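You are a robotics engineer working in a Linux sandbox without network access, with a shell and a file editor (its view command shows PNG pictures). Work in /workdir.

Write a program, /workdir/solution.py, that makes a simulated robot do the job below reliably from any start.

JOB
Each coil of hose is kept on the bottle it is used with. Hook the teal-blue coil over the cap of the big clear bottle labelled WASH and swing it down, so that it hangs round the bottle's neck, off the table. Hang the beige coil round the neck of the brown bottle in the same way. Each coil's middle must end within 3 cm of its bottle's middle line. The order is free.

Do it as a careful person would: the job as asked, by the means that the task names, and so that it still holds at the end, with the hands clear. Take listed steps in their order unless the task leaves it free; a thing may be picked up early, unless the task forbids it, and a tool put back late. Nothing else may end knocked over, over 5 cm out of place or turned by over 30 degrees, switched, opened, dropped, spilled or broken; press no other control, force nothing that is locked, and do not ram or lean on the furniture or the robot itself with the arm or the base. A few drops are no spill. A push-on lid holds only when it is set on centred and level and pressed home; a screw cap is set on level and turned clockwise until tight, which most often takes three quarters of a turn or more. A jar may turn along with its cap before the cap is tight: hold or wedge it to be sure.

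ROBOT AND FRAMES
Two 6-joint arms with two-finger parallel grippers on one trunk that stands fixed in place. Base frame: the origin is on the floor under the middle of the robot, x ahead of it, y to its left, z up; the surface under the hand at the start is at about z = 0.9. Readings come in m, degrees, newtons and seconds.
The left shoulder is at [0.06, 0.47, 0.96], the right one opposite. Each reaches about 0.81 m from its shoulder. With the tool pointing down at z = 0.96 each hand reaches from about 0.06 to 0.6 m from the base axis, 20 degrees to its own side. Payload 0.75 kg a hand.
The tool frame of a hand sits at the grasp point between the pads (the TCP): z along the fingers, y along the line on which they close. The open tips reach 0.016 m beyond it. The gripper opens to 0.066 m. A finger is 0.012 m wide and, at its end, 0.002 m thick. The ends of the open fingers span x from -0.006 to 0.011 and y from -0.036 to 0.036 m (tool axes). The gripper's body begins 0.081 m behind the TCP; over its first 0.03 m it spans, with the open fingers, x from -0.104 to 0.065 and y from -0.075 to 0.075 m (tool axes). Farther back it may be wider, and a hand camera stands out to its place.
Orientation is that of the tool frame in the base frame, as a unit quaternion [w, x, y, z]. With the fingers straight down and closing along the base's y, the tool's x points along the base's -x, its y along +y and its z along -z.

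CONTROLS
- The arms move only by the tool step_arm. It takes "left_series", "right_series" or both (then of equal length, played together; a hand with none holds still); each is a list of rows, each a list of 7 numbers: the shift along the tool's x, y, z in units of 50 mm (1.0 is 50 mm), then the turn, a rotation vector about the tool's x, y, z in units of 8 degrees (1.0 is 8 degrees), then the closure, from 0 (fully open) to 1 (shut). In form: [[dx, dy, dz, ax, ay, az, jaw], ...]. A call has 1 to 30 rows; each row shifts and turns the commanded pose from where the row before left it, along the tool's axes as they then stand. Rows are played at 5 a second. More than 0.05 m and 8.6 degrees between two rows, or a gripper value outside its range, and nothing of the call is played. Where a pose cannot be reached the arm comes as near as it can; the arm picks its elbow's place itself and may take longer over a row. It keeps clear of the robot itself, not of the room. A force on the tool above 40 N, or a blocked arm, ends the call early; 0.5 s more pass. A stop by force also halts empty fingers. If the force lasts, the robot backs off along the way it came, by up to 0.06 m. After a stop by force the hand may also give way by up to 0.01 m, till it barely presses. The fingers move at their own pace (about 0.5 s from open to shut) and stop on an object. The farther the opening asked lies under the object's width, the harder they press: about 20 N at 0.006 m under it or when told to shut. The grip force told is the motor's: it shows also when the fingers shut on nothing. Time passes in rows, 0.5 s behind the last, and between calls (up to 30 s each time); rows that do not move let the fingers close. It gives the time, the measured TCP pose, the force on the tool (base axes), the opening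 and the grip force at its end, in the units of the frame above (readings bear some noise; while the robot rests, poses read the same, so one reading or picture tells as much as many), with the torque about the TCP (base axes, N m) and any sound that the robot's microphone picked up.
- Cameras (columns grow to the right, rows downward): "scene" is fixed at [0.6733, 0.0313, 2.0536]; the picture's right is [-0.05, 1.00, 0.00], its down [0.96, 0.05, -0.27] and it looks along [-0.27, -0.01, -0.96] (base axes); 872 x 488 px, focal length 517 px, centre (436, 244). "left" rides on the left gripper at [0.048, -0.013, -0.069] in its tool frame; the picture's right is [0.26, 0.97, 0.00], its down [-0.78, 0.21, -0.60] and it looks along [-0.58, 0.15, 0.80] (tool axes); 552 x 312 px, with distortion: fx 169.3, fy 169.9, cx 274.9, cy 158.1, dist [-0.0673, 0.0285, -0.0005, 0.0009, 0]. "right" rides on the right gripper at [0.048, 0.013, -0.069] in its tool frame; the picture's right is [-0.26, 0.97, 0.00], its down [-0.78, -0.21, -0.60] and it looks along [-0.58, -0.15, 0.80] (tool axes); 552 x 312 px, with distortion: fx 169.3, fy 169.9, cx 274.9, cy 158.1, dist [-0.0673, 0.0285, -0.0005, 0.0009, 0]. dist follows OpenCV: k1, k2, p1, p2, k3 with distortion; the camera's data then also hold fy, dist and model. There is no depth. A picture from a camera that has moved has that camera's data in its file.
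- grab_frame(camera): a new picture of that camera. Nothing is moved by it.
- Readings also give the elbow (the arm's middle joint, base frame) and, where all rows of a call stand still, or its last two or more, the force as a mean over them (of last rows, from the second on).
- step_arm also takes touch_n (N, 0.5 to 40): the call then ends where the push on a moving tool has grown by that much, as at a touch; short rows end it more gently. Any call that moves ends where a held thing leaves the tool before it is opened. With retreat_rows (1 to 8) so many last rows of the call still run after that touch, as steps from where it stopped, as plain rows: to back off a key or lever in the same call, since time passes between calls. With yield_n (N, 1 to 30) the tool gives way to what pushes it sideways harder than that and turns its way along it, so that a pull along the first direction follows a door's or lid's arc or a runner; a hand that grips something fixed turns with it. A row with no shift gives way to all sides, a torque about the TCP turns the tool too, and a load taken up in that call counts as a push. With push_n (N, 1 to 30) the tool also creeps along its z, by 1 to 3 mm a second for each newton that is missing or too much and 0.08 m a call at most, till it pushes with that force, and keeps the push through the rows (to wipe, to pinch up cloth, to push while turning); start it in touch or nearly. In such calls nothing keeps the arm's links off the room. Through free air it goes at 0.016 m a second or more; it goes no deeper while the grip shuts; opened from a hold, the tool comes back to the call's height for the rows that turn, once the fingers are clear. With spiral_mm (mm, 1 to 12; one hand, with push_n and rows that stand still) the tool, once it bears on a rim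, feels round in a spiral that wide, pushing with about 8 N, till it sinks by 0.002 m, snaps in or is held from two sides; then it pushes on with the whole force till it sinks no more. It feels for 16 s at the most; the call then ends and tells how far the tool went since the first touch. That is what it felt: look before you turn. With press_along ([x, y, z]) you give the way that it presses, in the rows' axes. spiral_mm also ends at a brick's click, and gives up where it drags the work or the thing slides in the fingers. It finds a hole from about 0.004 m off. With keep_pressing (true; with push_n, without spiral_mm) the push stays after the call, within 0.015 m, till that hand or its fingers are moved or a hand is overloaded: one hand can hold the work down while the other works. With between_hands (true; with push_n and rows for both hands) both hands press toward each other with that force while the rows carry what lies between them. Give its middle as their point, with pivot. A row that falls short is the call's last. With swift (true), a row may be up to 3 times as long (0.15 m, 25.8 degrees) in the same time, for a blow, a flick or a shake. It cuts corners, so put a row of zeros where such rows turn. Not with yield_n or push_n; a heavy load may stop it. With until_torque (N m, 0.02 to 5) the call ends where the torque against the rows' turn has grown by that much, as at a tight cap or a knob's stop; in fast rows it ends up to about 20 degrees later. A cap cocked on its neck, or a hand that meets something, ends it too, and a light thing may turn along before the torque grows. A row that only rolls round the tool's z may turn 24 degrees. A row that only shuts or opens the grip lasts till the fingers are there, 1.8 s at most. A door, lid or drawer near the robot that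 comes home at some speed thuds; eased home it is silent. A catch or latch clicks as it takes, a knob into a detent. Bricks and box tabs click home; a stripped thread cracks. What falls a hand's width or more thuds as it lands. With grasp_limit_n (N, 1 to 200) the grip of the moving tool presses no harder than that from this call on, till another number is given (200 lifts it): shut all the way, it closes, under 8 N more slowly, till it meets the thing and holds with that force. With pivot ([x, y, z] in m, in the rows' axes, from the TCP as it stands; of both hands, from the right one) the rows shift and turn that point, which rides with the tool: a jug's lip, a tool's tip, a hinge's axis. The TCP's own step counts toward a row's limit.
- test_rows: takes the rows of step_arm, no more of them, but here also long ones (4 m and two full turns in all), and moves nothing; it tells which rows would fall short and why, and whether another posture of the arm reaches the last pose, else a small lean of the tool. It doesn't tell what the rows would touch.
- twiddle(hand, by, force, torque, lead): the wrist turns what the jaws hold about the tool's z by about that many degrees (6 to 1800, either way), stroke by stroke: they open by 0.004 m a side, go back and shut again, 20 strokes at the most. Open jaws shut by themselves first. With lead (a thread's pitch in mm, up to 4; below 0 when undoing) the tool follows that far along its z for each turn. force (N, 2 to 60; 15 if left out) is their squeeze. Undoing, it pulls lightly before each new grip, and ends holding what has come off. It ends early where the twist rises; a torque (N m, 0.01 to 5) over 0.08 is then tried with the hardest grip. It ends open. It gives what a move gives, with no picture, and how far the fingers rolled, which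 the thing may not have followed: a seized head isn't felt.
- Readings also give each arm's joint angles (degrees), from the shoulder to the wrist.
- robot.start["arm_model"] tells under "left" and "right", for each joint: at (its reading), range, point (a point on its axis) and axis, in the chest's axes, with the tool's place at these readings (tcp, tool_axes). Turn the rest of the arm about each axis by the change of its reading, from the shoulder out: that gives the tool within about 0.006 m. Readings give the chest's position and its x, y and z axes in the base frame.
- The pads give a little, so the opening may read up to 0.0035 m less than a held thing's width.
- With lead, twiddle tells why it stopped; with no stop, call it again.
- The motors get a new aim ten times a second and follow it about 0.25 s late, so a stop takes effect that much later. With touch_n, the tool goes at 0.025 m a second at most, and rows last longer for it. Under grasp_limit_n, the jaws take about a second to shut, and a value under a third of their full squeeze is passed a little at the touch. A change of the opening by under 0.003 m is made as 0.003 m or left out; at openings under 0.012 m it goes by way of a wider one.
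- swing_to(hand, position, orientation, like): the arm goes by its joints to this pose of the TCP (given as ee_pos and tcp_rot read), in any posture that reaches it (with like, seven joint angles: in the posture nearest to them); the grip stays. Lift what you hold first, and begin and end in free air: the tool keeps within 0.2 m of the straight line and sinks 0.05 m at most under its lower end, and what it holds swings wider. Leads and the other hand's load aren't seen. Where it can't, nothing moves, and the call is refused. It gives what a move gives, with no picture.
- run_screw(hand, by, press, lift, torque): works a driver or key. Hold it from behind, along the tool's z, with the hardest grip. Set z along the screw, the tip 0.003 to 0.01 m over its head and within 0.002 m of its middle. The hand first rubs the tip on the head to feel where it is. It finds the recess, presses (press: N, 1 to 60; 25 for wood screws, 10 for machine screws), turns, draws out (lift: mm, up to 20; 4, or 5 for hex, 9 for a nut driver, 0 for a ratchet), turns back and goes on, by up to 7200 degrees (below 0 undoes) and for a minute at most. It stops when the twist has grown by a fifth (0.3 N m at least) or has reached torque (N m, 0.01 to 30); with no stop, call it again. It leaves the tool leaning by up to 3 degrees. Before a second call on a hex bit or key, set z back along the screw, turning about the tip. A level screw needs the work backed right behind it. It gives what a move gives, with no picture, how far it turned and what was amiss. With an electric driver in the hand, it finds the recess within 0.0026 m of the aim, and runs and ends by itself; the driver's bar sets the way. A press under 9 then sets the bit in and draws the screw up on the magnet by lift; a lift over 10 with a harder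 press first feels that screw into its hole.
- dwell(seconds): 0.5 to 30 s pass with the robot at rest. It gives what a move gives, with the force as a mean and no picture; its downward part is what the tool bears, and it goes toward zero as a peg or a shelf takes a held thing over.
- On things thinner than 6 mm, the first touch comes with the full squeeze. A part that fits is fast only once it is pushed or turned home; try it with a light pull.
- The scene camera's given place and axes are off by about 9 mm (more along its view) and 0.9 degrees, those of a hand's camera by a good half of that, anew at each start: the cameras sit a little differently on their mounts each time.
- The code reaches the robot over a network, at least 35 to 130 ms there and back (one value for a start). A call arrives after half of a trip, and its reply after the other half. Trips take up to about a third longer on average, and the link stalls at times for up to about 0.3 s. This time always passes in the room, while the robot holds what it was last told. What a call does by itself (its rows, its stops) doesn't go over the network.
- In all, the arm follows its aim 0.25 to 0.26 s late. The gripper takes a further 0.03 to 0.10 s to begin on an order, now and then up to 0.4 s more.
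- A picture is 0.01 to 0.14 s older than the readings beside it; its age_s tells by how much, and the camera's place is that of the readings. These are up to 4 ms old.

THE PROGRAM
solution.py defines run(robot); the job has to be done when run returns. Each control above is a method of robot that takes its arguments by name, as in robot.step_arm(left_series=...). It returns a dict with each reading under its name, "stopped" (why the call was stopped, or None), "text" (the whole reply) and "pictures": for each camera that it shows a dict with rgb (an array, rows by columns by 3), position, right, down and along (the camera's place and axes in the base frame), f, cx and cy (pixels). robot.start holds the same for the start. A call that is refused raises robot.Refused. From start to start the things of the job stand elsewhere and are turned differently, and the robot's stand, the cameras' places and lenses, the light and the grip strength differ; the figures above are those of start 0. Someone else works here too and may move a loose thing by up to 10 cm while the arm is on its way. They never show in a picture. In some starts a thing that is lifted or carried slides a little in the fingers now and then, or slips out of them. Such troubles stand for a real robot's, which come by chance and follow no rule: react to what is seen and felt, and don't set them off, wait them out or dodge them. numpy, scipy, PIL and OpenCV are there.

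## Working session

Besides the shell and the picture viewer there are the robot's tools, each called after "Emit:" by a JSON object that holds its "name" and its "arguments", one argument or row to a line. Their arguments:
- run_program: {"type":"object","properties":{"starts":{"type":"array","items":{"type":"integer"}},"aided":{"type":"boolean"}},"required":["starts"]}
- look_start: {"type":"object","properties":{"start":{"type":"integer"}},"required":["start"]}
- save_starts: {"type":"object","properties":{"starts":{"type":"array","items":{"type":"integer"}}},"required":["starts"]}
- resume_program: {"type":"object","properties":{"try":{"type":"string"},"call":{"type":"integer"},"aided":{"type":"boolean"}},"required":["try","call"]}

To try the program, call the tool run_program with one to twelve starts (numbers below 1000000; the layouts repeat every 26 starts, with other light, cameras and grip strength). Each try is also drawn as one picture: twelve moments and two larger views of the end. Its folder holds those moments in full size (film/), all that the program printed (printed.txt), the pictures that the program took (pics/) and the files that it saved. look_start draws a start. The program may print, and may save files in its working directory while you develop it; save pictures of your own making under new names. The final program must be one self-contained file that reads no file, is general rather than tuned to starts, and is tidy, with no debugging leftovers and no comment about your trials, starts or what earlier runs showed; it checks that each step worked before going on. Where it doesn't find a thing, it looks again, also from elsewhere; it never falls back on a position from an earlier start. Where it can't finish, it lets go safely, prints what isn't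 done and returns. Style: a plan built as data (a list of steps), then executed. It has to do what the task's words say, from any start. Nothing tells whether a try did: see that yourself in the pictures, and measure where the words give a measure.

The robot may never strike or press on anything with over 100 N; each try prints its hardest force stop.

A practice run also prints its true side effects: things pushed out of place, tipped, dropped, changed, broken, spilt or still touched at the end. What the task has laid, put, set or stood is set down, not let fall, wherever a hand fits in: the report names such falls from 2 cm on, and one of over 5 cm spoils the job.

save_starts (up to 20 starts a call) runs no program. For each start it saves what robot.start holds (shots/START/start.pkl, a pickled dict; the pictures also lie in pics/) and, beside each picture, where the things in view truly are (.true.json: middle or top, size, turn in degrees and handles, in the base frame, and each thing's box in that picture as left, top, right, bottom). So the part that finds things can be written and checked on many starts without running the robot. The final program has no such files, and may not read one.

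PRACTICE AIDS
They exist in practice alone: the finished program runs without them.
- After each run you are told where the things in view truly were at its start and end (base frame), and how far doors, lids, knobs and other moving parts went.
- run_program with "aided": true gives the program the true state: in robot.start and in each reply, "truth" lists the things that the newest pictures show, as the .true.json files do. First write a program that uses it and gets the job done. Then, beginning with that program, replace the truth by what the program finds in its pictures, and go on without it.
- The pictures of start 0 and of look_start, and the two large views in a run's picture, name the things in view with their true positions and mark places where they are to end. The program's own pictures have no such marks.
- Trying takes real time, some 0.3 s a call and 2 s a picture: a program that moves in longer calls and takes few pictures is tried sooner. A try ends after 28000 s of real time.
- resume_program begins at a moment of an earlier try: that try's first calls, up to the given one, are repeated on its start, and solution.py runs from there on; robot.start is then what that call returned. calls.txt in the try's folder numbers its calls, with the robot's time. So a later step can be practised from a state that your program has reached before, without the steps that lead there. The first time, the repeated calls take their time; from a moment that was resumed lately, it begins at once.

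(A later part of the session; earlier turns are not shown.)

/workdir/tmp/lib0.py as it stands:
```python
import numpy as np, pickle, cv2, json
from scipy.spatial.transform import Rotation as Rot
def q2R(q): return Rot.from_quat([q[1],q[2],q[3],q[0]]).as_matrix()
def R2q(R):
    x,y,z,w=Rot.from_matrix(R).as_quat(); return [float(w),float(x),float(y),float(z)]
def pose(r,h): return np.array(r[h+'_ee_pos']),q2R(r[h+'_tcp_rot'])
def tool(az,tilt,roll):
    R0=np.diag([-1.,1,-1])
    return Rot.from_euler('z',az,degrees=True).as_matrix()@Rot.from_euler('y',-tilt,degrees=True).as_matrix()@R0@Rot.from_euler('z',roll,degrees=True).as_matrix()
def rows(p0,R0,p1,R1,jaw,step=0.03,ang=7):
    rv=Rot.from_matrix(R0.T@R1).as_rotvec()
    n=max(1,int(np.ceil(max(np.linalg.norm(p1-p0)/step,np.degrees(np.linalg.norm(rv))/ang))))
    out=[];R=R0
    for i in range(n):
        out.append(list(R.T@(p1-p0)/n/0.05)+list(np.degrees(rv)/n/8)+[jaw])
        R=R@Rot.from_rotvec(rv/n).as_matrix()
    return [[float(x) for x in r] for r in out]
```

View /workdir/tmp/a.png

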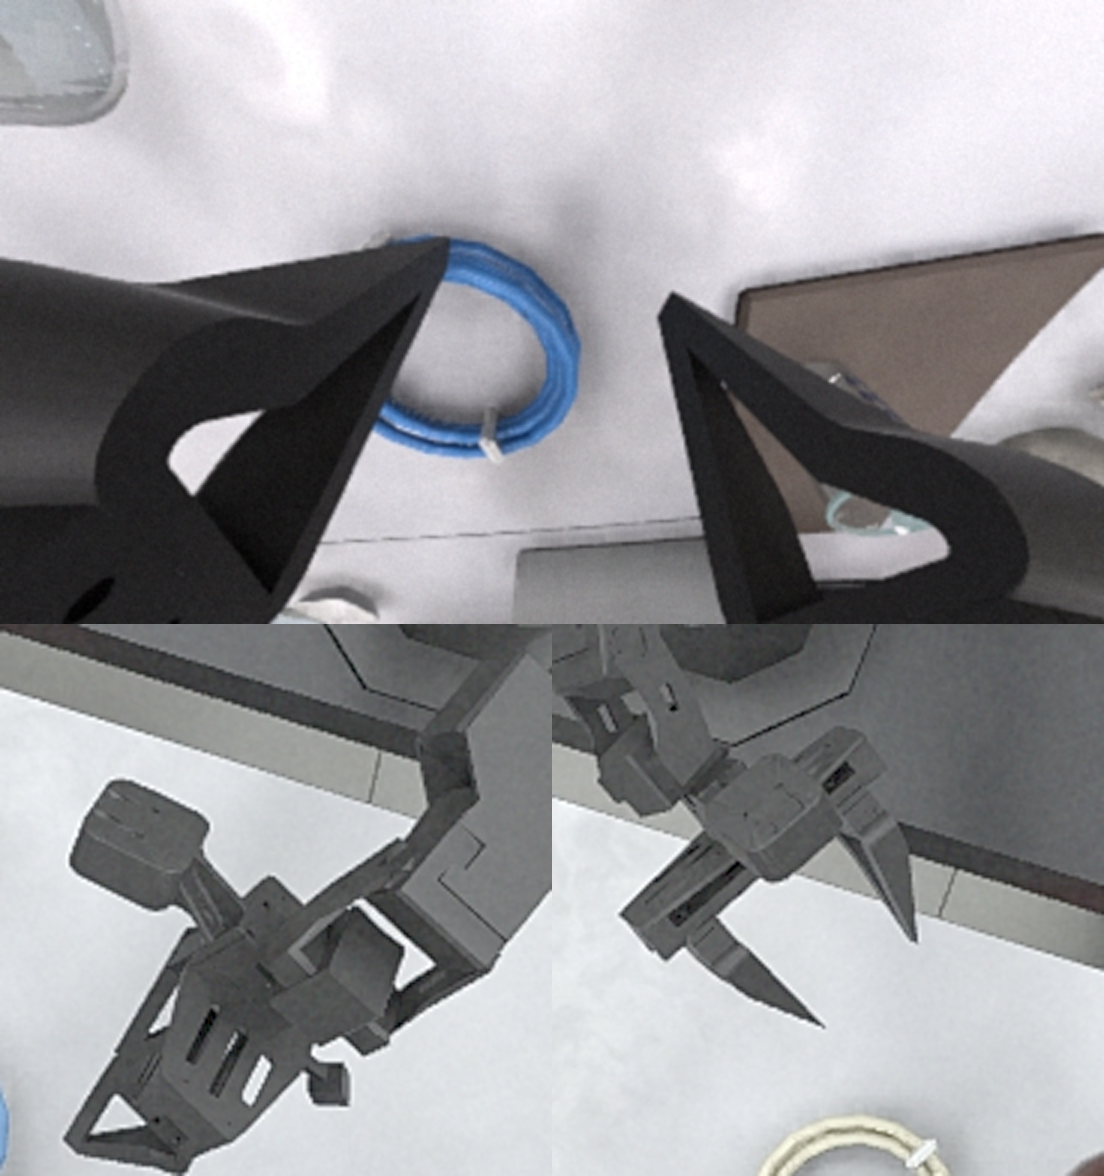

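```bash
cd /workdir; cat >> tmp/lib0.py <<'E'
def proj(c,P):
    P=np.asarray(P,float).reshape(-1,3)
    X=(P-np.array(c['position']))@np.array([c['right'],c['down'],c['along']]).T
    x=X[:,0]/X[:,2];y=X[:,1]/X[:,2]
    if 'dist' in c:
        k1,k2,p1,p2,k3=c['dist']; r2=x*x+y*y; g=1+k1*r2+k2*r2**2+k3*r2**3
        x,y=x*g+2*p1*x*y+p2*(r2+2*x*x),y*g+p1*(r2+2*y*y)+2*p2*x*y
    return np.c_[c['cx']+c['f']*x,c['cy']+c.get('fy',c['f'])*y]
def circ(c,r,z,n=72):
    a=np.linspace(0,2*np.pi,n); return np.c_[c[0]+r*np.cos(a),c[1]+r*np.sin(a),np.full(n,z)]
def draw(im,uv,s,col): cv2.polylines(im,[np.round(((uv+.5)*s-.5)*16).astype(np.int32)],False,col,1,cv2.LINE_AA,4)
E
cat > tmp/t.py <<'E'
import sys; sys.path.insert(0,'tmp')
from lib0 import *
log=pickle.load(open('runs/004_start5/log.pkl','rb'))
c=[r['pictures']['left'] for r in log if 'left' in r['pictures']][0]
print({k:v for k,v in c.items() if k!='rgb'})
s=2
im=cv2.resize(c['rgb'][...,::-1],None,fx=s,fy=s,interpolation=cv2.INTER_CUBIC)
for r,z in((.062,.905),(.062,.92),(.043,.92)): draw(im,proj(c,circ([.514,.201],r,z)),s,(0,0,255))
r=log[4]; p,R=pose(r,'left')
for sy in(-1,1):
    P=np.array([[-.006,sy*.033,.016],[.011,sy*.033,.016],[.011,sy*.036,.016],[-.006,sy*.036,.016],[-.006,sy*.033,.016]])
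    draw(im,proj(c,p+P@R.T),s,(0,255,0))
draw(im,proj(c,circ([.344,.111],.05,.9)),s,(0,0,255))
cv2.imwrite('tmp/a.png',im)
import glob
for s in range(0,40):
    st=pickle.load(open(f'shots/{s}/start.pkl','rb'))
    t=json.load(open(f'shots/{s}/pics/000_scene.true.json'))['things']
    c=st['pictures']['scene']
    o=[]
    for th in t:
        if th['name']=='tied hose coil':
            uv=proj(c,th['centre'])[0]; b=th['box']
            o.append(np.round([(b[0]+b[2])/2-uv[0],(b[1]+b[3])/2-uv[1]],1))
    b=[th['centre'][:2] for th in t if th['name']=='beaker']
    print(s,c['rgb'].shape,c['f'],o,b,st['pictures']['left']['rgb'].shape,st['pictures']['left']['f'],st['left_ee_pos'],st['chest position'])
E
python3 tmp/t.py
```

```text
{'position': array([0.4196, 0.2749, 1.0303]), 'right': array([0.2636, 0.9646, 0.009 ]), 'down': array([ 0.7769, -0.2178,  0.5907]), 'along': array([ 0.5717, -0.1488, -0.8068]), 'f': 169.3, 'cx': 274.9, 'cy': 158.1, 'fy': 169.9, 'dist': array([-0.0673,  0.0285, -0.0005,  0.0009,  0.    ]), 'model': 'radial', 'age_s': 0.094}
0 (488, 872, 3) 517.2 [array([12.8,  0.9]), array([11.3, -0.3])] [[0.614, 0.272]] (312, 552, 3) 169.3 [0.3, 0.47, 1.1579] [0.0, -0.0001, 0.96]
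1 (488, 872, 3) 591.8 [array([-2.6, -2.9]), array([-0.6, -2.8])] [[0.614, 0.422]] (312, 552, 3) 169.3 [0.3003, 0.4698, 1.1585] [0.0, 0.0001, 0.9601]
2 (488, 872, 3) 505.8 [array([-10.6, -12.6]), array([-7.3, -9.7])] [[0.564, 0.322]] (312, 552, 3) 169.3 [0.3002, 0.4695, 1.1587] [0.0, 0.0001, 0.9599]
3 (488, 872, 3) 612.0 [array([  5., -12.]), array([ 3.2, -7.6])] [[0.664, 0.372]] (312, 552, 3) 169.3 [0.3006, 0.4701, 1.1582] [0.0001, 0.0001, 0.9601]
4 (488, 872, 3) 553.0 [array([-3.6,  4.9]), array([-3.5,  4.6])] [[0.564, 0.372]] (312, 552, 3) 169.3 [0.3005, 0.47, 1.1582] [0.0001, 0.0001, 0.9601]
5 (488, 872, 3) 639.9 [array([-7. ,  2.2]), array([-6.5,  1.3])] [[0.564, 0.372]] (312, 552, 3) 169.3 [0.3001, 0.4701, 1.158] [0.0, -0.0001, 0.96]
6 (488, 872, 3) 608.1 [array([-7.9, -6.9]), array([-9.3, -5.1])] [[0.614, 0.422]] (312, 552, 3) 169.3 [0.3001, 0.4697, 1.1583] [-0.0, -0.0001, 0.96]
7 (488, 872, 3) 670.4 [array([ 2.7, -5. ]), array([ 1.8, -6.5])] [[0.564, 0.372]] (312, 552, 3) 169.3 [0.3003, 0.4699, 1.1582] [-0.0003, -0.0002, 0.9601]
8 (488, 872, 3) 670.4 [array([0.2, 4.2]), array([-1.3,  4. ])] [[0.564, 0.372]] (312, 552, 3) 169.3 [0.3007, 0.4698, 1.1575] [0.0, -0.0001, 0.96]
9 (488, 872, 3) 646.1 [array([11.9, -1.8]), array([15., -4.])] [[0.564, 0.322]] (312, 552, 3) 169.3 [0.3003, 0.4704, 1.1582] [0.0, -0.0, 0.9601]
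10 (488, 872, 3) 585.9 [array([-10.8,   2.9]), array([-14.4,  -1.4])] [[0.564, 0.372]] (312, 552, 3) 169.3 [0.3004, 0.4704, 1.1583] [-0.0001, -0.0, 0.9602]
11 (488, 872, 3) 562.7 [array([11.1, -5.3]), array([11.1, -8.5])] [[0.664, 0.472]] (312, 552, 3) 169.3 [0.3001, 0.4702, 1.1583] [0.0, -0.0, 0.96]
12 (488, 872, 3) 667.4 [array([-20.4,  -6.6]), array([-20.5,  -7.3])] [[0.664, 0.372]] (312, 552, 3) 169.3 [0.3001, 0.4704, 1.1585] [-0.0001, -0.0, 0.96]
13 (488, 872, 3) 535.1 [array([6.1, 7.5]), array([0.6, 5.8])] [[0.564, 0.372]] (312, 552, 3) 169.3 [0.3007, 0.4696, 1.158] [-0.0, 0.0001, 0.96]
14 (488, 872, 3) 597.3 [array([-3.1,  0.8]), array([-6.3, -1.3])] [[0.614, 0.372]] (312, 552, 3) 169.3 [0.3004, 0.4705, 1.158] [-0.0, 0.0001, 0.96]
15 (488, 872, 3) 642.2 [array([-5.2,  3.1]), array([-5.4,  4. ])] [[0.614, 0.322]] (312, 552, 3) 169.3 [0.3005, 0.4702, 1.1579] [0.0001, 0.0, 0.9601]
16 (488, 872, 3) 663.4 [array([-12.5,  12.4]), array([-14.4,  13.5])] [[0.564, 0.372]] (312, 552, 3) 169.3 [0.3002, 0.4698, 1.1579] [0.0001, 0.0, 0.9601]
17 (488, 872, 3) 579.2 [array([10.2,  4.3]), array([9.8, 5.4])] [[0.614, 0.272]] (312, 552, 3) 169.3 [0.3005, 0.4695, 1.158] [0.0, 0.0001, 0.9599]
18 (488, 872, 3) 585.7 [array([6.8, 1.1]), array([4.7, 0.5])] [[0.564, 0.372]] (312, 552, 3) 169.3 [0.3, 0.4698, 1.1577] [0.0, 0.0001, 0.96]
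19 (488, 872, 3) 569.2 [array([-1.4,  6.8]), array([-4.5,  4.8])] [[0.564, 0.372]] (312, 552, 3) 169.3 [0.3006, 0.4701, 1.1581] [-0.0001, 0.0, 0.9599]
20 (488, 872, 3) 551.3 [array([-1.8,  0.1]), array([-1.8,  0.5])] [[0.614, 0.322]] (312, 552, 3) 169.3 [0.3003, 0.4696, 1.1577] [-0.0, -0.0, 0.96]
21 (488, 872, 3) 661.5 [array([ 2.5, -9.3]), array([ 4.5, -6.7])] [[0.564, 0.372]] (312, 552, 3) 169.3 [0.3004, 0.4697, 1.1581] [-0.0, -0.0, 0.9601]
22 (488, 872, 3) 670.4 [array([ 2.9, -1.2]), array([ 4.8, -0.5])] [[0.614, 0.422]] (312, 552, 3) 169.3 [0.3005, 0.4702, 1.1575] [-0.0, -0.0001, 0.96]
23 (488, 872, 3) 484.8 [array([ 2. , -5.3]), array([ 3.5, -3.5])] [] (312, 552, 3) 169.3 [0.3, 0.4705, 1.1584] [-0.0002, 0.0, 0.9599]
24 (488, 872, 3) 570.3 [array([14.2, 17.9]), array([ 7.7, 18.5])] [[0.614, 0.372]] (312, 552, 3) 169.3 [0.3006, 0.4702, 1.1579] [-0.0001, -0.0001, 0.9599]
25 (488, 872, 3) 670.4 [array([-7.7, -8. ]), array([-2.3, -7.5])] [[0.564, 0.322]] (312, 552, 3) 169.3 [0.3004, 0.4703, 1.1585] [-0.0001, -0.0001, 0.9601]
26 (488, 872, 3) 561.9 [array([-9.3,  5.5]), array([-12.8,   5.4])] [[0.614, 0.272]] (312, 552, 3) 169.3 [0.3003, 0.4697, 1.158] [0.0, 0.0002, 0.96]
27 (488, 872, 3) 582.4 [array([-0.7,  4.1]), array([-3.2,  4.5])] [[0.614, 0.422]] (312, 552, 3) 169.3 [0.3003, 0.47, 1.1584] [0.0, 0.0, 0.9601]
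28 (488, 872, 3) 616.3 [array([2.1, 7.6]), array([-0.2,  6.4])] [[0.564, 0.322]] (312, 552, 3) 169.3 [0.3003, 0.4697, 1.1582] [0.0001, 0.0002, 0.9601]
29 (488, 872, 3) 578.3 [array([-5. , -3.4]), array([-4.9, -4.8])] [[0.664, 0.372]] (312, 552, 3) 169.3 [0.3005, 0.4702, 1.1581] [-0.0, -0.0002, 0.9599]
30 (488, 872, 3) 670.4 [array([ 1.2, -7.8]), array([ 1.6, -6.5])] [[0.564, 0.372]] (312, 552, 3) 169.3 [0.3003, 0.47, 1.1581] [0.0, -0.0001, 0.96]
31 (488, 872, 3) 670.4 [array([-5.7, 10.6]), array([-1.3,  8.3])] [[0.564, 0.372]] (312, 552, 3) 169.3 [0.3, 0.4702, 1.1582] [-0.0001, -0.0, 0.96]
32 (488, 872, 3) 603.5 [array([-0.9,  5.8]), array([-1.4,  4.1])] [[0.614, 0.422]] (312, 552, 3) 169.3 [0.3002, 0.4699, 1.1584] [0.0002, 0.0001, 0.9598]
33 (488, 872, 3) 589.3 [array([-5.2, -2.4]), array([-5.5, -3.9])] [[0.564, 0.372]] (312, 552, 3) 169.3 [0.3004, 0.4696, 1.1583] [-0.0001, -0.0001, 0.9599]
34 (488, 872, 3) 670.4 [array([-11.8,   3.1]), array([-11.3,   1.6])] [[0.564, 0.372]] (312, 552, 3) 169.3 [0.3007, 0.4698, 1.1574] [0.0001, 0.0, 0.96]
35 (488, 872, 3) 525.1 [array([ 0.2, -5.9]), array([ 0.7, -4.3])] [[0.564, 0.322]] (312, 552, 3) 169.3 [0.3005, 0.4705, 1.158] [0.0, -0.0, 0.96]
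36 (488, 872, 3) 521.8 [array([-3.2, -1. ]), array([-5.2, -2.7])] [[0.564, 0.372]] (312, 552, 3) 169.3 [0.3004, 0.4702, 1.1582] [-0.0001, 0.0, 0.96]
37 (488, 872, 3) 653.1 [array([ -7.6, -16.3]), array([ -8.4, -14.9])] [[0.664, 0.472]] (312, 552, 3) 169.3 [0.3001, 0.4702, 1.1586] [0.0001, 0.0001, 0.96]
38 (488, 872, 3) 670.4 [array([-2.2, -3.7]), array([ 1.2, -2. ])] [[0.664, 0.372]] (312, 552, 3) 169.3 [0.3001, 0.4702, 1.1584] [-0.0, -0.0, 0.9599]
39 (488, 872, 3) 670.0 [array([-4.3, -2.6]), array([-3. , -0.9])] [[0.564, 0.372]] (312, 552, 3) 169.3 [0.3006, 0.4697, 1.1579] [-0.0002, -0.0, 0.9599]
```

View /workdir/tmp/a.png

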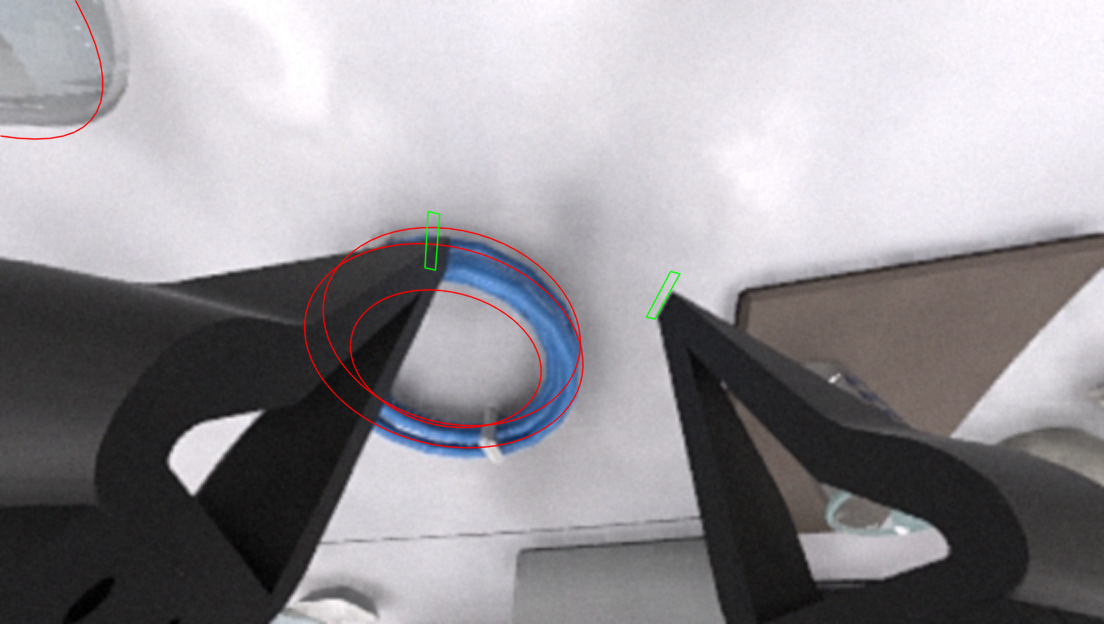

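```bash
cd /workdir; cat > tmp/expl.py <<'E'
class X:
    def __init__(s,robot):
        s.robot=robot; s.cmd={h:pose(robot.start,h) for h in('left','right')}; s.log=[]; s.r=robot.start; s.jaw={'left':0,'right':0}; s.truth=robot.start.get('truth')
    def go(s,h,p=None,R=None,jaw=None,step=0.04,hold=0,**k):
        p=s.cmd[h][0] if p is None else np.array(p,float)
        R=s.cmd[h][1] if R is None else R
        if jaw is not None: s.jaw[h]=jaw
        rs=rows(*s.cmd[h],p,R,s.jaw[h],step=step,ang=8)+[[0,0,0,0,0,0,s.jaw[h]]]*hold
        for i in range(0,len(rs),30):
            r=s.robot.step_arm(**{h+'_series':rs[i:i+30]},**k)
        s.cmd[h]=(p,R)
        q,Q=pose(r,h)
        print(h,'t',r['time_s'],'at',q,'err',np.round((q-p)*1000,1),np.round(np.degrees(Rot.from_matrix(Q@R.T).as_rotvec()),1),r['stopped'],'F',r[h+'_wrist_force'],'gap',r[h+'_finger_gap'],r[h+'_gripper_force'],[l for l in r['text'].split('\n') if not l.startswith(('left','right','chest','time'))])
        s.r=r
        return r
    def snap(s,*cs):
        for c in cs:
            r=s.robot.grab_frame(camera=c); s.truth=r.get('truth'); s.log.append(dict(cam=c,pic=r['pictures'][c],truth=s.truth,r={k:v for k,v in s.r.items() if k!='pictures'}))
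            print('  snap',len(s.log)-1,c,[(t['centre'],t['tilt'],t['yaw']) for t in s.truth or [] if 'coil' in t['name']])
    def save(s): pickle.dump(s.log,open('log.pkl','wb'))
E
cat tmp/lib0.py tmp/expl.py > solution.py; cat >> solution.py <<'E'
def run(robot):
    x=X(robot)
    x.go('left',[0.36,0.35,1.35],tool(-45,80,0))
    x.go('left',[0.48,0.08,1.40],tool(-50,90,0),jaw=0.7); x.snap('scene')
    x.go('left',None,tool(-50,90,90)); x.snap('scene')
    x.go('left',None,tool(-50,90,0));
    x.go('left',[0.42,0.36,1.25],tool(-20,90,0),jaw=0); x.snap('left')
    x.go('left',[0.40,0.30,1.25],tool(-20,120,0),jaw=0); x.snap('left')
    x.go('left',[0.36,0.36,1.15],tool(-60,60,0))
    x.go('left',[0.35,0.24,1.07],tool(-90,75,0)); x.snap('left')
    x.go('right',[0.40,-0.3,1.15],tool(50,60,0))
    x.go('right',[0.40,-0.19,1.08],tool(70,75,0)); x.snap('right')
    x.go('right',[0.40,-0.3,1.25],tool(30,90,0))
    x.go('right',[0.52,-0.15,1.15],tool(50,90,0)); x.snap('right')
    x.go('right',[0.40,-0.3,1.25],tool(30,90,0))
    x.save()
    for l in x.log[2:]:
        for t in l['truth']: 
            if 'size' in t: print(t['name'],t['centre'],t['size'],t['yaw'])
        print()
E
```

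```text
(no output)
```

Emit:
{"name": "run_program", "arguments": {
  "starts": [5],
  "aided": true
}}

```text
start 5: the program ran to its end; ended at 29 s after 20 calls; force stops 0; side effects: none; picture: runs/005_start5/film.png
truly, at the start (base frame, m): tied hose coil middle [0.514, 0.201, 0.913], turned -173.0 degrees; media bottle middle [0.344, 0.111, 1.004], turned -62.0 degrees; tied hose coil middle [0.445, -0.228, 0.913], turned 152.0 degrees; reagent bottle middle [0.422, -0.064, 1.01], turned -25.0 degrees; beaker middle [0.564, 0.372, 0.94], turned -150.0 degrees; bottle cap middle [0.344, 0.111, 1.099], turned -62.0 degrees; record sheet middle [0.425, 0.725, 0.9], its own corners [[0.522, 0.879, 0.9], [0.312, 0.868, 0.9], [0.328, 0.571, 0.9], [0.538, 0.582, 0.9]], 100% lying open; note sheet middle [0.62, -0.42, 0.9], its own corners [[0.51, -0.354, 0.9], [0.52, -0.501, 0.9], [0.73, -0.486, 0.9], [0.72, -0.339, 0.9]], 100% lying open; retort stand middle [0.624, 0.402, 1.022], turned -90.0 degrees; upper stand clamp middle [0.704, 0.395, 1.075], slid to -0.0 (shut 0.0, open 0.06); paper towel middle [0.631, 0.578, 0.922], its own corners [[0.578, 0.538, 0.9], [0.584, 0.51, 0.947], [0.691, 0.631, 0.942], [0.686, 0.645, 0.908]], 24% lying open; pen middle [0.4, 0.791, 0.906], turned -170.0 degrees; bottle cap middle [0.421, -0.064, 1.113], turned -25.0 degrees; sample cup middle [0.655, 0.525, 0.923], turned -90.0 degrees; lower stand clamp middle [0.704, 0.395, 1.025], slid to -0.0 (shut -0.07, open 0.01)
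truly, at the end (base frame, m): tied hose coil middle [0.514, 0.201, 0.913], turned -173.0 degrees; media bottle middle [0.344, 0.111, 1.004], turned -62.0 degrees; tied hose coil middle [0.445, -0.228, 0.913], turned 152.0 degrees; reagent bottle middle [0.422, -0.064, 1.01], turned -25.0 degrees; bottle cap middle [0.344, 0.111, 1.099], turned -62.0 degrees; bottle cap middle [0.421, -0.064, 1.113], turned -25.0 degrees; beaker middle [0.564, 0.372, 0.94], turned -150.0 degrees; retort stand middle [0.624, 0.402, 1.022], turned -90.0 degrees; upper stand clamp middle [0.704, 0.395, 1.075], slid to -0.0 (shut 0.0, open 0.06); lower stand clamp middle [0.704, 0.395, 1.025], slid to -0.0 (shut -0.07, open 0.01); note sheet middle [0.62, -0.42, 0.9], its own corners [[0.51, -0.354, 0.9], [0.52, -0.501, 0.9], [0.73, -0.486, 0.9], [0.72, -0.339, 0.9]], 100% lying open; purge valve middle [0.677, 0.257, 1.318], turned to 180.0 degrees (shut 0.0, open 180.0); calculator middle [0.67, -0.18, 0.91], turned -120.0 degrees
truly, parts that move: upper stand clamp slides from 0 (shut) to 60 (open) mm: -0 at the start, -0 to -0 on the way, -0 at the end; lower stand clamp slides from -70 (shut) to 10 (open) mm: -0 at the start, -0 to -0 on the way, -0 at the end; purge valve turns from 0 (shut) to 180 (open) degrees: 180 at the start, 180 to 180 on the way, 180 at the end; evaporator valve turns from 0 (shut) to 180 (open) degrees: 180 at the start, 180 to 180 on the way, 180 at the end; coater valve turns from 0 (shut) to 180 (open) degrees: 180 at the start, 180 to 180 on the way, 180 at the end; gas panel inlet valve turns from 0 (shut) to 180 (open) degrees: 180 at the start, 180 to 180 on the way, 180 at the end
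0.046, 0.044, 0.06] -150.0
retort stand [0.624, 0.402, 1.022] [0.13, 0.24, 0.245] -90.0
bottle cap [0.421, -0.064, 1.113] [0.044, 0.043, 0.019] -25.0

tied hose coil [0.514, 0.201, 0.913] [0.124, 0.124, 0.026] -173.0
media bottle [0.344, 0.111, 1.004] [0.101, 0.101, 0.208] -62.0
tied hose coil [0.445, -0.228, 0.913] [0.124, 0.124, 0.026] 152.0
reagent bottle [0.422, -0.064, 1.01] [0.096, 0.096, 0.22] -25.0
bottle cap [0.344, 0.111, 1.099] [0.049, 0.052, 0.024] -62.0
beaker [0.564, 0.372, 0.94] [0.046, 0.044, 0.06] -150.0
retort stand [0.624, 0.402, 1.022] [0.13, 0.24, 0.245] -90.0
bottle cap [0.421, -0.064, 1.113] [0.044, 0.043, 0.019] -25.0

tied hose coil [0.514, 0.201, 0.913] [0.124, 0.124, 0.026] -173.0
media bottle [0.344, 0.111, 1.004] [0.101, 0.101, 0.208] -62.0
tied hose coil [0.445, -0.228, 0.913] [0.124, 0.124, 0.026] 152.0
reagent bottle [0.422, -0.064, 1.01] [0.096, 0.096, 0.22] -25.0
bottle cap [0.344, 0.111, 1.099] [0.049, 0.052, 0.024] -62.0
beaker [0.564, 0.372, 0.94] [0.046, 0.044, 0.06] -150.0
retort stand [0.624, 0.402, 1.022] [0.13, 0.24, 0.245] -90.0
bottle cap [0.421, -0.064, 1.113] [0.044, 0.043, 0.019] -25.0

tied hose coil [0.514, 0.201, 0.913] [0.124, 0.124, 0.026] -173.0
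media bottle [0.344, 0.111, 1.004] [0.101, 0.101, 0.208] -62.0
tied hose coil [0.445, -0.228, 0.913] [0.124, 0.124, 0.026] 152.0
reagent bottle [0.422, -0.064, 1.01] [0.096, 0.096, 0.22] -25.0
bottle cap [0.421, -0.064, 1.113] [0.044, 0.043, 0.019] -25.0
bottle cap [0.344, 0.111, 1.099] [0.049, 0.052, 0.024] -62.0
calculator [0.67, -0.18, 0.91] [0.1, 0.145, 0.02] -120.0
beaker [0.564, 0.372, 0.94] [0.046, 0.044, 0.06] -150.0
retort stand [0.624, 0.402, 1.022] [0.13, 0.24, 0.245] -90.0
tube cap [0.23, -0.112, 0.68] [0.058, 0.061, 0.033] -90.0
tube cap [0.215, -0.174, 0.68] [0.058, 0.061, 0.033] -90.0

tied hose coil [0.514, 0.201, 0.913] [0.124, 0.124, 0.026] -173.0
media bottle [0.344, 0.111, 1.004] [0.101, 0.101, 0.208] -62.0
tied hose coil [0.445, -0.228, 0.913] [0.124, 0.124, 0.026] 152.0
reagent bottle [0.422, -0.064, 1.01] [0.096, 0.096, 0.22] -25.0
bottle cap [0.421, -0.064, 1.113] [0.044, 0.043, 0.019] -25.0
bottle cap [0.344, 0.111, 1.099] [0.049, 0.052, 0.024] -62.0
calculator [0.67, -0.18, 0.91] [0.1, 0.145, 0.02] -120.0
beaker [0.564, 0.372, 0.94] [0.046, 0.044, 0.06] -150.0
retort stand [0.624, 0.402, 1.022] [0.13, 0.24, 0.245] -90.0
weighing boat [0.85, -0.07, 0.909] [0.075, 0.075, 0.018] -80.0
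stir bar [0.8, -0.38, 0.905] [0.035, 0.01, 0.01] -50.0
```

```bash
cd /workdir; cat > tmp/t.py <<'E'
import sys; sys.path.insert(0,'tmp')
from lib0 import *
log=pickle.load(open('runs/005_start5/log.pkl','rb'))
ims=[l['pic']['rgb'][...,::-1] for l in log]
def rect(l,plane):
    p,R=pose(l['r'],'left'); c=l['pic']
    z,u=np.meshgrid(np.arange(-0.36,0.04,0.0005),np.arange(-0.12,0.12,0.0005))
    P=p+z[...,None]*R[:,2]+u[...,None]*R[:,plane]
    uv=proj(c,P).reshape(*z.shape,2).astype(np.float32)
    im=cv2.remap(c['rgb'][...,::-1],uv[...,0],uv[...,1],cv2.INTER_CUBIC)
    im=np.clip(255*(im/255.)**0.6,0,255).astype(np.uint8)
    im[::40,::4]=(0,0,255); im[::4,::40]=(0,0,255); im[240,::2]=(0,255,0); im[::2,720]=(0,255,0)
    return im
a=np.vstack([rect(log[0],1),rect(log[1],0)])
b=np.vstack([ims[2],ims[3],ims[6]]); b=np.vstack([b,np.zeros((24,552,3),np.uint8)])
cv2.imwrite('tmp/a.png',np.hstack([a,b]))
cv2.imwrite('tmp/b.png',cv2.resize(np.vstack([ims[4],ims[5]]),None,fx=1.6,fy=1.6,interpolation=cv2.INTER_CUBIC))
E
python3 tmp/t.py; grep -v '^ ' runs/005_start5/printed.txt | head -13
```

```text
left t 3.0 at [0.3573 0.3516 1.3509] err [-2.7  1.6  0.9] [ 0.8 -0.1  0.4] None F [1.9, 3.0, 8.0] gap 0.066 0.0 []
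left t 5.2 at [0.4788 0.0784 1.3954] err [-1.2 -1.6 -4.6] [1.  0.1 0.2] None F [-16.5, 13.5, -20.3] gap 0.0198 0.2 []
left t 8.2 at [0.4791 0.0768 1.3977] err [-0.9 -3.2 -2.3] [0.8 0.  0.1] None F [2.5, -1.9, 7.0] gap 0.0198 0.0 []
left t 11.2 at [0.4799 0.0769 1.3964] err [-0.1 -3.1 -3.6] [ 1.  -0.   0.2] None F [-9.5, 7.8, -9.5] gap 0.0198 0.0 []
left t 13.8 at [0.4248 0.3578 1.2473] err [ 4.8 -2.2 -2.7] [0.7 0.5 0.2] None F [13.3, -5.8, 5.5] gap 0.0658 0.0 []
left t 14.7 at [0.4242 0.3575 1.2476] err [24.2 57.5 -2.4] [10.4 27.9  0.3] None F [12.4, -0.2, 7.0] gap 0.0658 0.0 []
left t 17.2 at [0.3391 0.4318 1.1911] err [-20.9  71.8  41.1] [ 9.7 27.2  0.6] None F [-10.9, -3.3, -11.8] gap 0.0658 0.1 []
left t 18.8 at [0.29   0.3305 1.1084] err [-60.   90.5  38.4] [10.7 26.5  0.4] None F [1.4, 1.5, 6.8] gap 0.0658 0.0 []
right t 21.6 at [ 0.3993 -0.3012  1.1542] err [-0.7 -1.2  4.2] [-0.4 -0.8  0. ] None F [1.0, 1.5, 7.5] gap 0.066 0.1 []
right t 22.9 at [ 0.4022 -0.1923  1.0838] err [ 2.2 -2.3  3.8] [-0.7 -1.1 -0.4] None F [1.8, 0.6, 6.9] gap 0.066 0.0 []
right t 25.0 at [ 0.4044 -0.2978  1.2385] err [  4.4   2.2 -11.5] [-1.   1.3  0. ] None F [-1.1, 0.5, -3.4] gap 0.066 0.1 []
right t 26.8 at [ 0.5199 -0.1521  1.145 ] err [-0.1 -2.1 -5. ] [-0.7  0.4 -0.3] None F [-14.4, -6.4, -3.7] gap 0.066 0.1 []
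right t 28.7 at [ 0.4047 -0.2956  1.246 ] err [ 4.7  4.4 -4. ] [0.1 0.4 0.5] None F [11.4, 4.2, 5.1] gap 0.066 0.1 []
```

View /workdir/tmp/a.png

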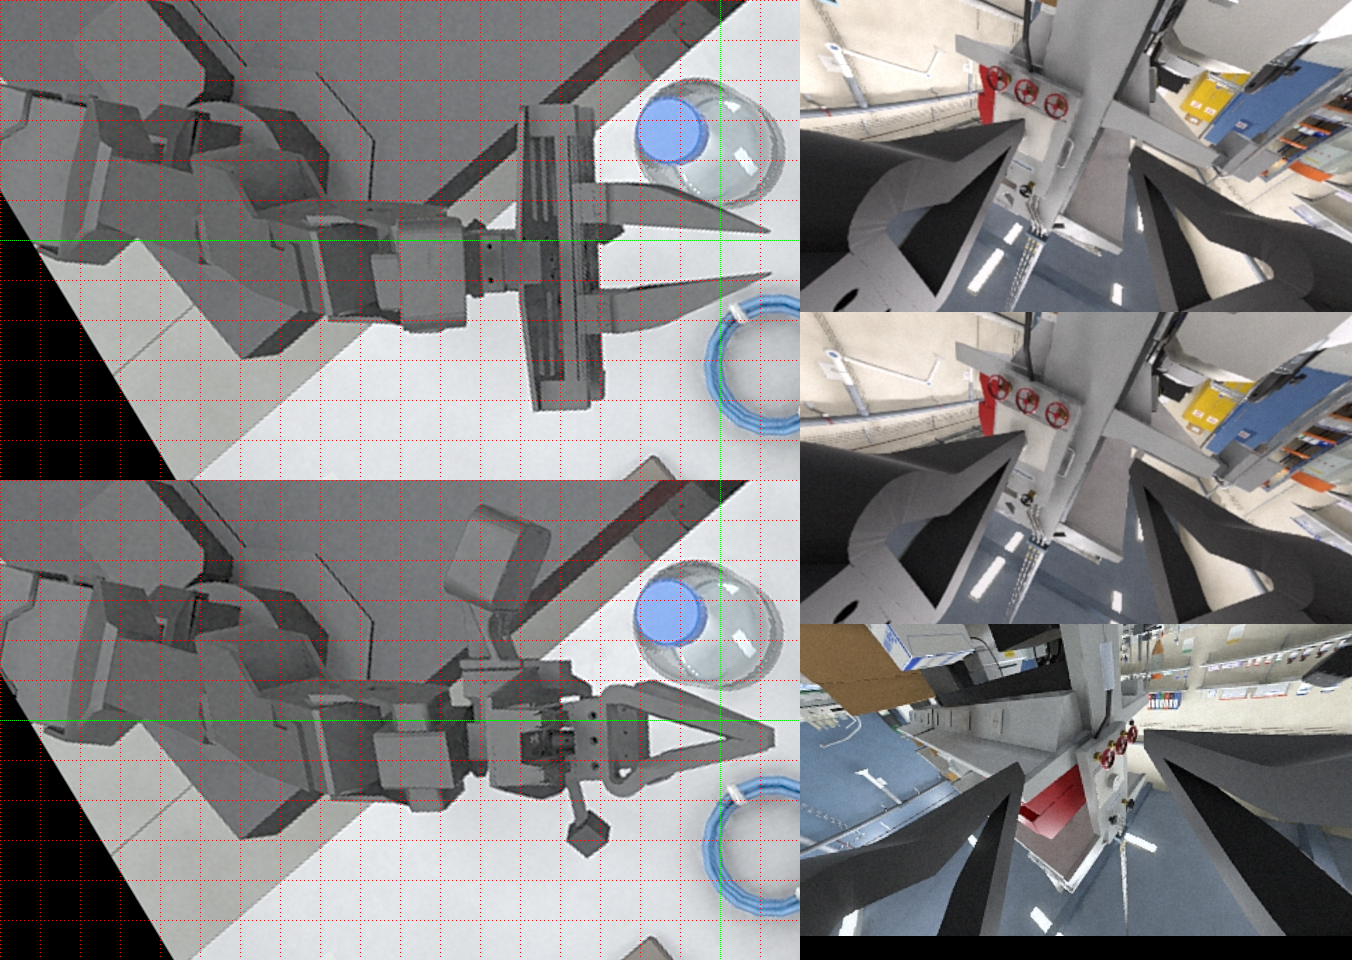

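View /workdir/tmp/b.png

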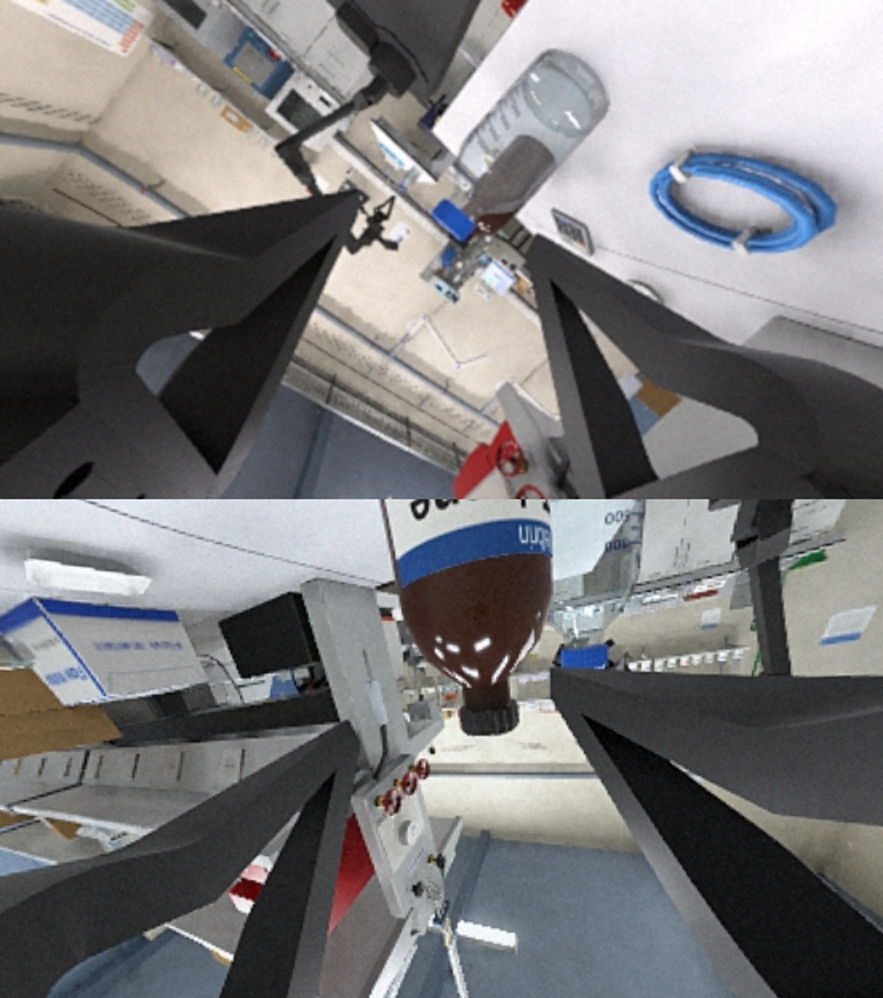

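```bash
cd /workdir; cat > tmp/t.py <<'E'
import sys; sys.path.insert(0,'tmp')
from lib0 import *
log=pickle.load(open('runs/005_start5/log.pkl','rb'))
log0=pickle.load(open('runs/004_start5/log.pkl','rb'))
def rect(c,b):
    d=np.array(b+[0])-c['position']; d[2]=0; d/=np.linalg.norm(d); e=np.cross(d,[0,0,1])
    u,z=np.meshgrid(np.arange(-0.08,0.08,0.0004),np.arange(1.16,0.86,-0.0004))
    P=np.array(b+[0])+u[...,None]*e+z[...,None]*np.array([0,0,1])
    uv=proj(c,P).reshape(*z.shape,2).astype(np.float32)
    im=cv2.remap(c['rgb'][...,::-1],uv[...,0],uv[...,1],cv2.INTER_CUBIC)
    im[::50,::4]=(0,0,255); im[::4,::50]=(0,0,255); im[::2,200]=(0,255,0)
    for k in range(0,750,50): cv2.putText(im,'%.2f'%(1.16-k*.0004),(0,k+10),0,.4,(0,255,255))
    print(c['position'])
    return im
cv2.imwrite('tmp/a.png',np.hstack([rect(log[4]['pic'],[.344,.111]),rect(log[5]['pic'],[.422,-.064])]))
E
python3 tmp/t.py
```

```text
[0.268  0.4127 1.1047]
[ 0.3647 -0.2613  1.0558]
```

View /workdir/tmp/a.png

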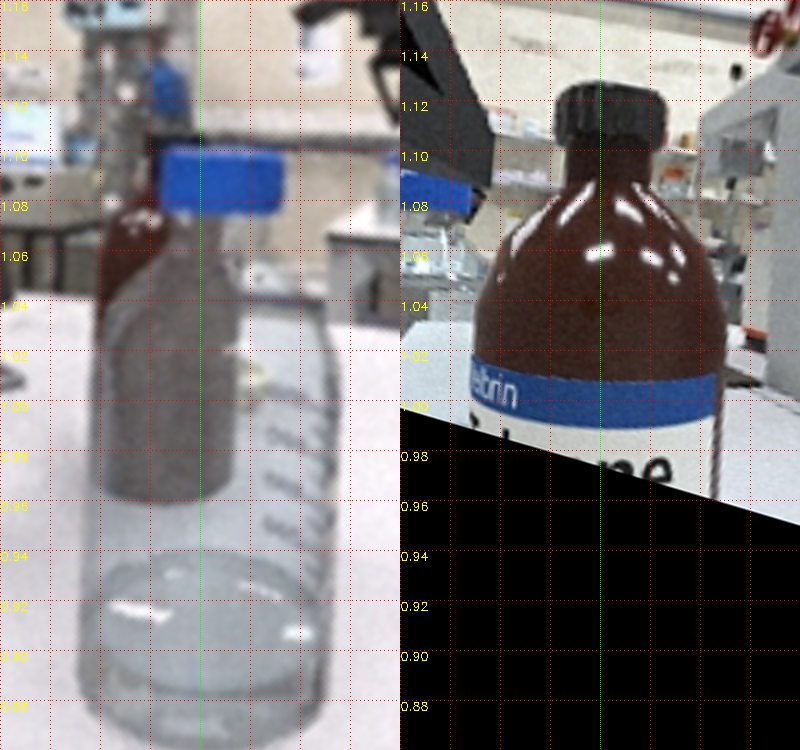

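```bash
cd /workdir; python3 - <<'E'
s=open('tmp/expl.py').read()
s=s.replace("if not l.startswith(('left','right','chest','time'))","if not l.startswith(('left_','right_','chest','time','left joints allow','right joints allow'))")
s+='''    def fine(s,h,p,R,n=2,**k):
        p=np.array(p,float)
        s.go(h,p+s.off.get(h,0),R,**k)
        for i in range(n):
            e=p-pose(s.r,h)[0]
            if np.linalg.norm(e)<0.002: break
            s.go(h,s.cmd[h][0]+e,R)
    off={}
'''
open('tmp/expl.py','w').write(s)
E
cat tmp/lib0.py tmp/expl.py > solution.py; cat >> solution.py <<'E'
def run(robot):
    x=X(robot)
    for h,c,b,tilt,roll in (('left',[.514,.201],[.344,.111],0,90),('right',[.445,-.228],[.422,-.064],30,-90)):
        S=np.array([.06,.47 if h=='left' else -.47]); c=np.array(c); b=np.array(b)
        u=(c-S)/np.linalg.norm(c-S); az=np.degrees(np.arctan2(u[1],u[0]))
        R=tool(az,tilt,roll)
        zg=0.917 if tilt==0 else 0.921
        g=np.r_[c-0.052*u,0.912]-R[:,2]*(zg-0.912)/np.cos(np.radians(tilt))
        x.go(h,g+[0,0,.22],R,jaw=0.35)
        x.fine(h,g-R[:,2]*0.04,R); x.snap(h)
        x.fine(h,g,R,step=0.015); x.snap(h)
        x.go(h,jaw=1,hold=2); x.snap(h)
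        x.go(h,g+[0,0,.05],R,step=0.015); x.snap(h)
        x.go(h,g+[0,0,.245],R); x.snap(h)
        u=(b-S)/np.linalg.norm(b-S); az=np.degrees(np.arctan2(u[1],u[0]))
        R=tool(az,tilt,roll)
        g2=np.r_[b-0.052*u,0.912]-R[:,2]*(zg-0.912)/np.cos(np.radians(tilt))
        x.fine(h,g2+[0,0,.245],R); x.snap(h,'scene')
        t=min([t for t in x.truth if 'coil' in t['name']],key=lambda t:-t['centre'][2])
        d=np.r_[b,0]-t['centre']; d[2]=0
        dz=t['centre'][2]-pose(x.r,h)[0][2]
        g2=g2+d; 
        for z in (1.11,1.085,1.07):
            g2[2]=z-dz
            x.fine(h,g2,R,step=0.015,n=1); x.snap(h)
        gap=x.r[h+'_finger_gap']
        x.go(h,jaw=1-(gap+0.012)/0.066,hold=3); x.snap(h)
        x.go(h,x.cmd[h][0]-R[:,2]*0.04,R,step=0.01); x.snap(h)
        x.go(h,x.cmd[h][0]+[0,0,0.06],R); x.snap(h)
        x.go(h,[.3,S[1],1.2],tool(0,0,0)); x.snap('scene')
    x.save()
E
```

```text
(no output)
```

Emit:
{"name": "run_program", "arguments": {
  "starts": [5],
  "aided": true
}}

```text
start 5: the program ran to its end; ended at 63 s after 72 calls; force stops 1, the hardest at 40 N; side effects: bottle wash tipped; bottle wash was pushed out of place; bottle wash is still touched; picture: runs/006_start5/film.png
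truly, at the start (base frame, m): tied hose coil middle [0.514, 0.201, 0.913], turned -173.0 degrees; media bottle middle [0.344, 0.111, 1.004], turned -62.0 degrees; tied hose coil middle [0.445, -0.228, 0.913], turned 152.0 degrees; reagent bottle middle [0.422, -0.064, 1.01], turned -25.0 degrees; beaker middle [0.564, 0.372, 0.94], turned -150.0 degrees; bottle cap middle [0.344, 0.111, 1.099], turned -62.0 degrees; record sheet middle [0.425, 0.725, 0.9], its own corners [[0.522, 0.879, 0.9], [0.312, 0.868, 0.9], [0.328, 0.571, 0.9], [0.538, 0.582, 0.9]], 100% lying open; note sheet middle [0.62, -0.42, 0.9], its own corners [[0.51, -0.354, 0.9], [0.52, -0.501, 0.9], [0.73, -0.486, 0.9], [0.72, -0.339, 0.9]], 100% lying open; retort stand middle [0.624, 0.402, 1.022], turned -90.0 degrees; upper stand clamp middle [0.704, 0.395, 1.075], slid to -0.0 (shut 0.0, open 0.06); paper towel middle [0.631, 0.578, 0.922], its own corners [[0.578, 0.538, 0.9], [0.584, 0.51, 0.947], [0.691, 0.631, 0.942], [0.686, 0.645, 0.908]], 24% lying open; pen middle [0.4, 0.791, 0.906], turned -170.0 degrees; bottle cap middle [0.421, -0.064, 1.113], turned -25.0 degrees; sample cup middle [0.655, 0.525, 0.923], turned -90.0 degrees; lower stand clamp middle [0.704, 0.395, 1.025], slid to -0.0 (shut -0.07, open 0.01)
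truly, at the end (base frame, m): tied hose coil middle [0.332, 0.126, 0.913], turned 176.0 degrees; media bottle middle [0.102, 0.072, 0.879], turned -88.0 degrees; tied hose coil middle [0.416, -0.068, 1.056], turned 168.0 degrees; reagent bottle middle [0.422, -0.064, 1.01], turned -25.0 degrees; beaker middle [0.564, 0.372, 0.94], turned -150.0 degrees; record sheet middle [0.425, 0.725, 0.9], its own corners [[0.522, 0.879, 0.9], [0.312, 0.868, 0.9], [0.328, 0.571, 0.9], [0.538, 0.582, 0.9]], 100% lying open; retort stand middle [0.624, 0.402, 1.022], turned -90.0 degrees; paper towel middle [0.631, 0.578, 0.922], its own corners [[0.578, 0.538, 0.9], [0.584, 0.51, 0.947], [0.691, 0.631, 0.942], [0.686, 0.645, 0.908]], 24% lying open; sample cup middle [0.655, 0.525, 0.923], turned -90.0 degrees; bottle cap middle [0.421, -0.064, 1.113], turned -25.0 degrees
truly, parts that move: upper stand clamp slides from 0 (shut) to 60 (open) mm: -0 at the start, -0 to -0 on the way, -0 at the end; lower stand clamp slides from -70 (shut) to 10 (open) mm: -0 at the start, -0 to -0 on the way, -0 at the end; coater valve turns from 0 (shut) to 180 (open) degrees: 180 at the start, 180 to 180 on the way, 180 at the end; evaporator valve turns from 0 (shut) to 180 (open) degrees: 180 at the start, 180 to 180 on the way, 180 at the end
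gap 0.0183 24.9 ['stops so far: 1, the hardest at 40 N']
  snap 19 right [([0.332, 0.126, 0.913], 0, 176.0), ([0.425, -0.06, 1.166], 19, 168.0)]
  snap 20 scene [([0.332, 0.126, 0.913], 0, 176.0), ([0.425, -0.06, 1.166], 19, 168.0)]
right t 50.5 at [ 0.3752 -0.1131  1.113 ] err [-5.7 -2.4  2.8] [-1.3  0.1  0. ] None F [13.1, 13.0, 8.8] gap 0.0182 24.2 ['stops so far: 1, the hardest at 40 N']
right t 51.3 at [ 0.376  -0.1131  1.1134] err [-10.7  -4.8   6. ] [-1.2 -0.2 -0. ] None F [-4.3, -2.7, -5.3] gap 0.0182 24.9 ['stops so far: 1, the hardest at 40 N']
  snap 21 right [([0.332, 0.126, 0.913], 0, 176.0), ([0.416, -0.068, 1.113], 18, 168.0)]
right t 52.3 at [ 0.3749 -0.1142  1.0881] err [-6.  -3.5  2.9] [-1.4  0.   0. ] None F [14.1, 12.8, 7.8] gap 0.0182 25.1 ['stops so far: 1, the hardest at 40 N']
right t 53.0 at [ 0.3753 -0.1141  1.0884] err [-11.7  -6.9   6.1] [-1.3 -0.1 -0. ] None F [-7.8, -5.9, -7.7] gap 0.0182 25.0 ['stops so far: 1, the hardest at 40 N']
  snap 22 right [([0.332, 0.126, 0.913], 0, 176.0), ([0.416, -0.069, 1.088], 18, 168.0)]
right t 53.9 at [ 0.3752 -0.1146  1.074 ] err [-5.7 -3.9  3.8] [-1.4  0.  -0. ] None F [12.9, 13.0, 6.2] gap 0.0182 25.2 ['stops so far: 1, the hardest at 40 N']
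right t 54.6 at [ 0.3757 -0.1138  1.074 ] err [-11.   -7.    7.6] [-1.1 -0.2  0.1] None F [-5.2, -5.0, -5.8] gap 0.0182 25.3 ['stops so far: 1, the hardest at 40 N']
  snap 23 right [([0.332, 0.126, 0.913], 0, 176.0), ([0.416, -0.068, 1.074], 18, 168.0)]
right t 56.2 at [ 0.3766 -0.1133  1.0759] err [-10.1  -6.5   9.5] [-0.9 -0.3  0.1] None F [-4.9, -4.9, -4.3] gap 0.0302 0.0 ['stops so far: 1, the hardest at 40 N']
  snap 24 right [([0.332, 0.126, 0.913], 0, 176.0), ([0.416, -0.068, 1.056], 18, 168.0)]
right t 57.6 at [ 0.3658 -0.1255  1.0996] err [-7.6 -3.8 -1.4] [-1.7  0.3 -0.1] None F [-0.8, -0.2, -9.9] gap 0.0302 0.1 ['stops so far: 1, the hardest at 40 N']
  snap 25 right [([0.332, 0.126, 0.913], 0, 176.0), ([0.416, -0.068, 1.056], 18, 168.0)]
right t 58.7 at [ 0.3622 -0.13    1.1738] err [-11.2  -8.3  12.8] [-0.3 -0.8 -0.1] None F [-10.4, -11.3, -13.1] gap 0.0302 0.0 ['stops so far: 1, the hardest at 40 N']
  snap 26 right [([0.332, 0.126, 0.913], 0, 176.0), ([0.416, -0.068, 1.056], 18, 168.0)]
right t 62.9 at [ 0.288  -0.4764  1.2121] err [-12.   -6.4  12.1] [ 0.3 -1.1  0.5] None F [-9.4, 0.8, -16.1] gap 0.0302 0.1 ['stops so far: 1, the hardest at 40 N']
  snap 27 scene [([0.332, 0.126, 0.913], 0, 176.0), ([0.416, -0.068, 1.056], 18, 168.0)]
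```

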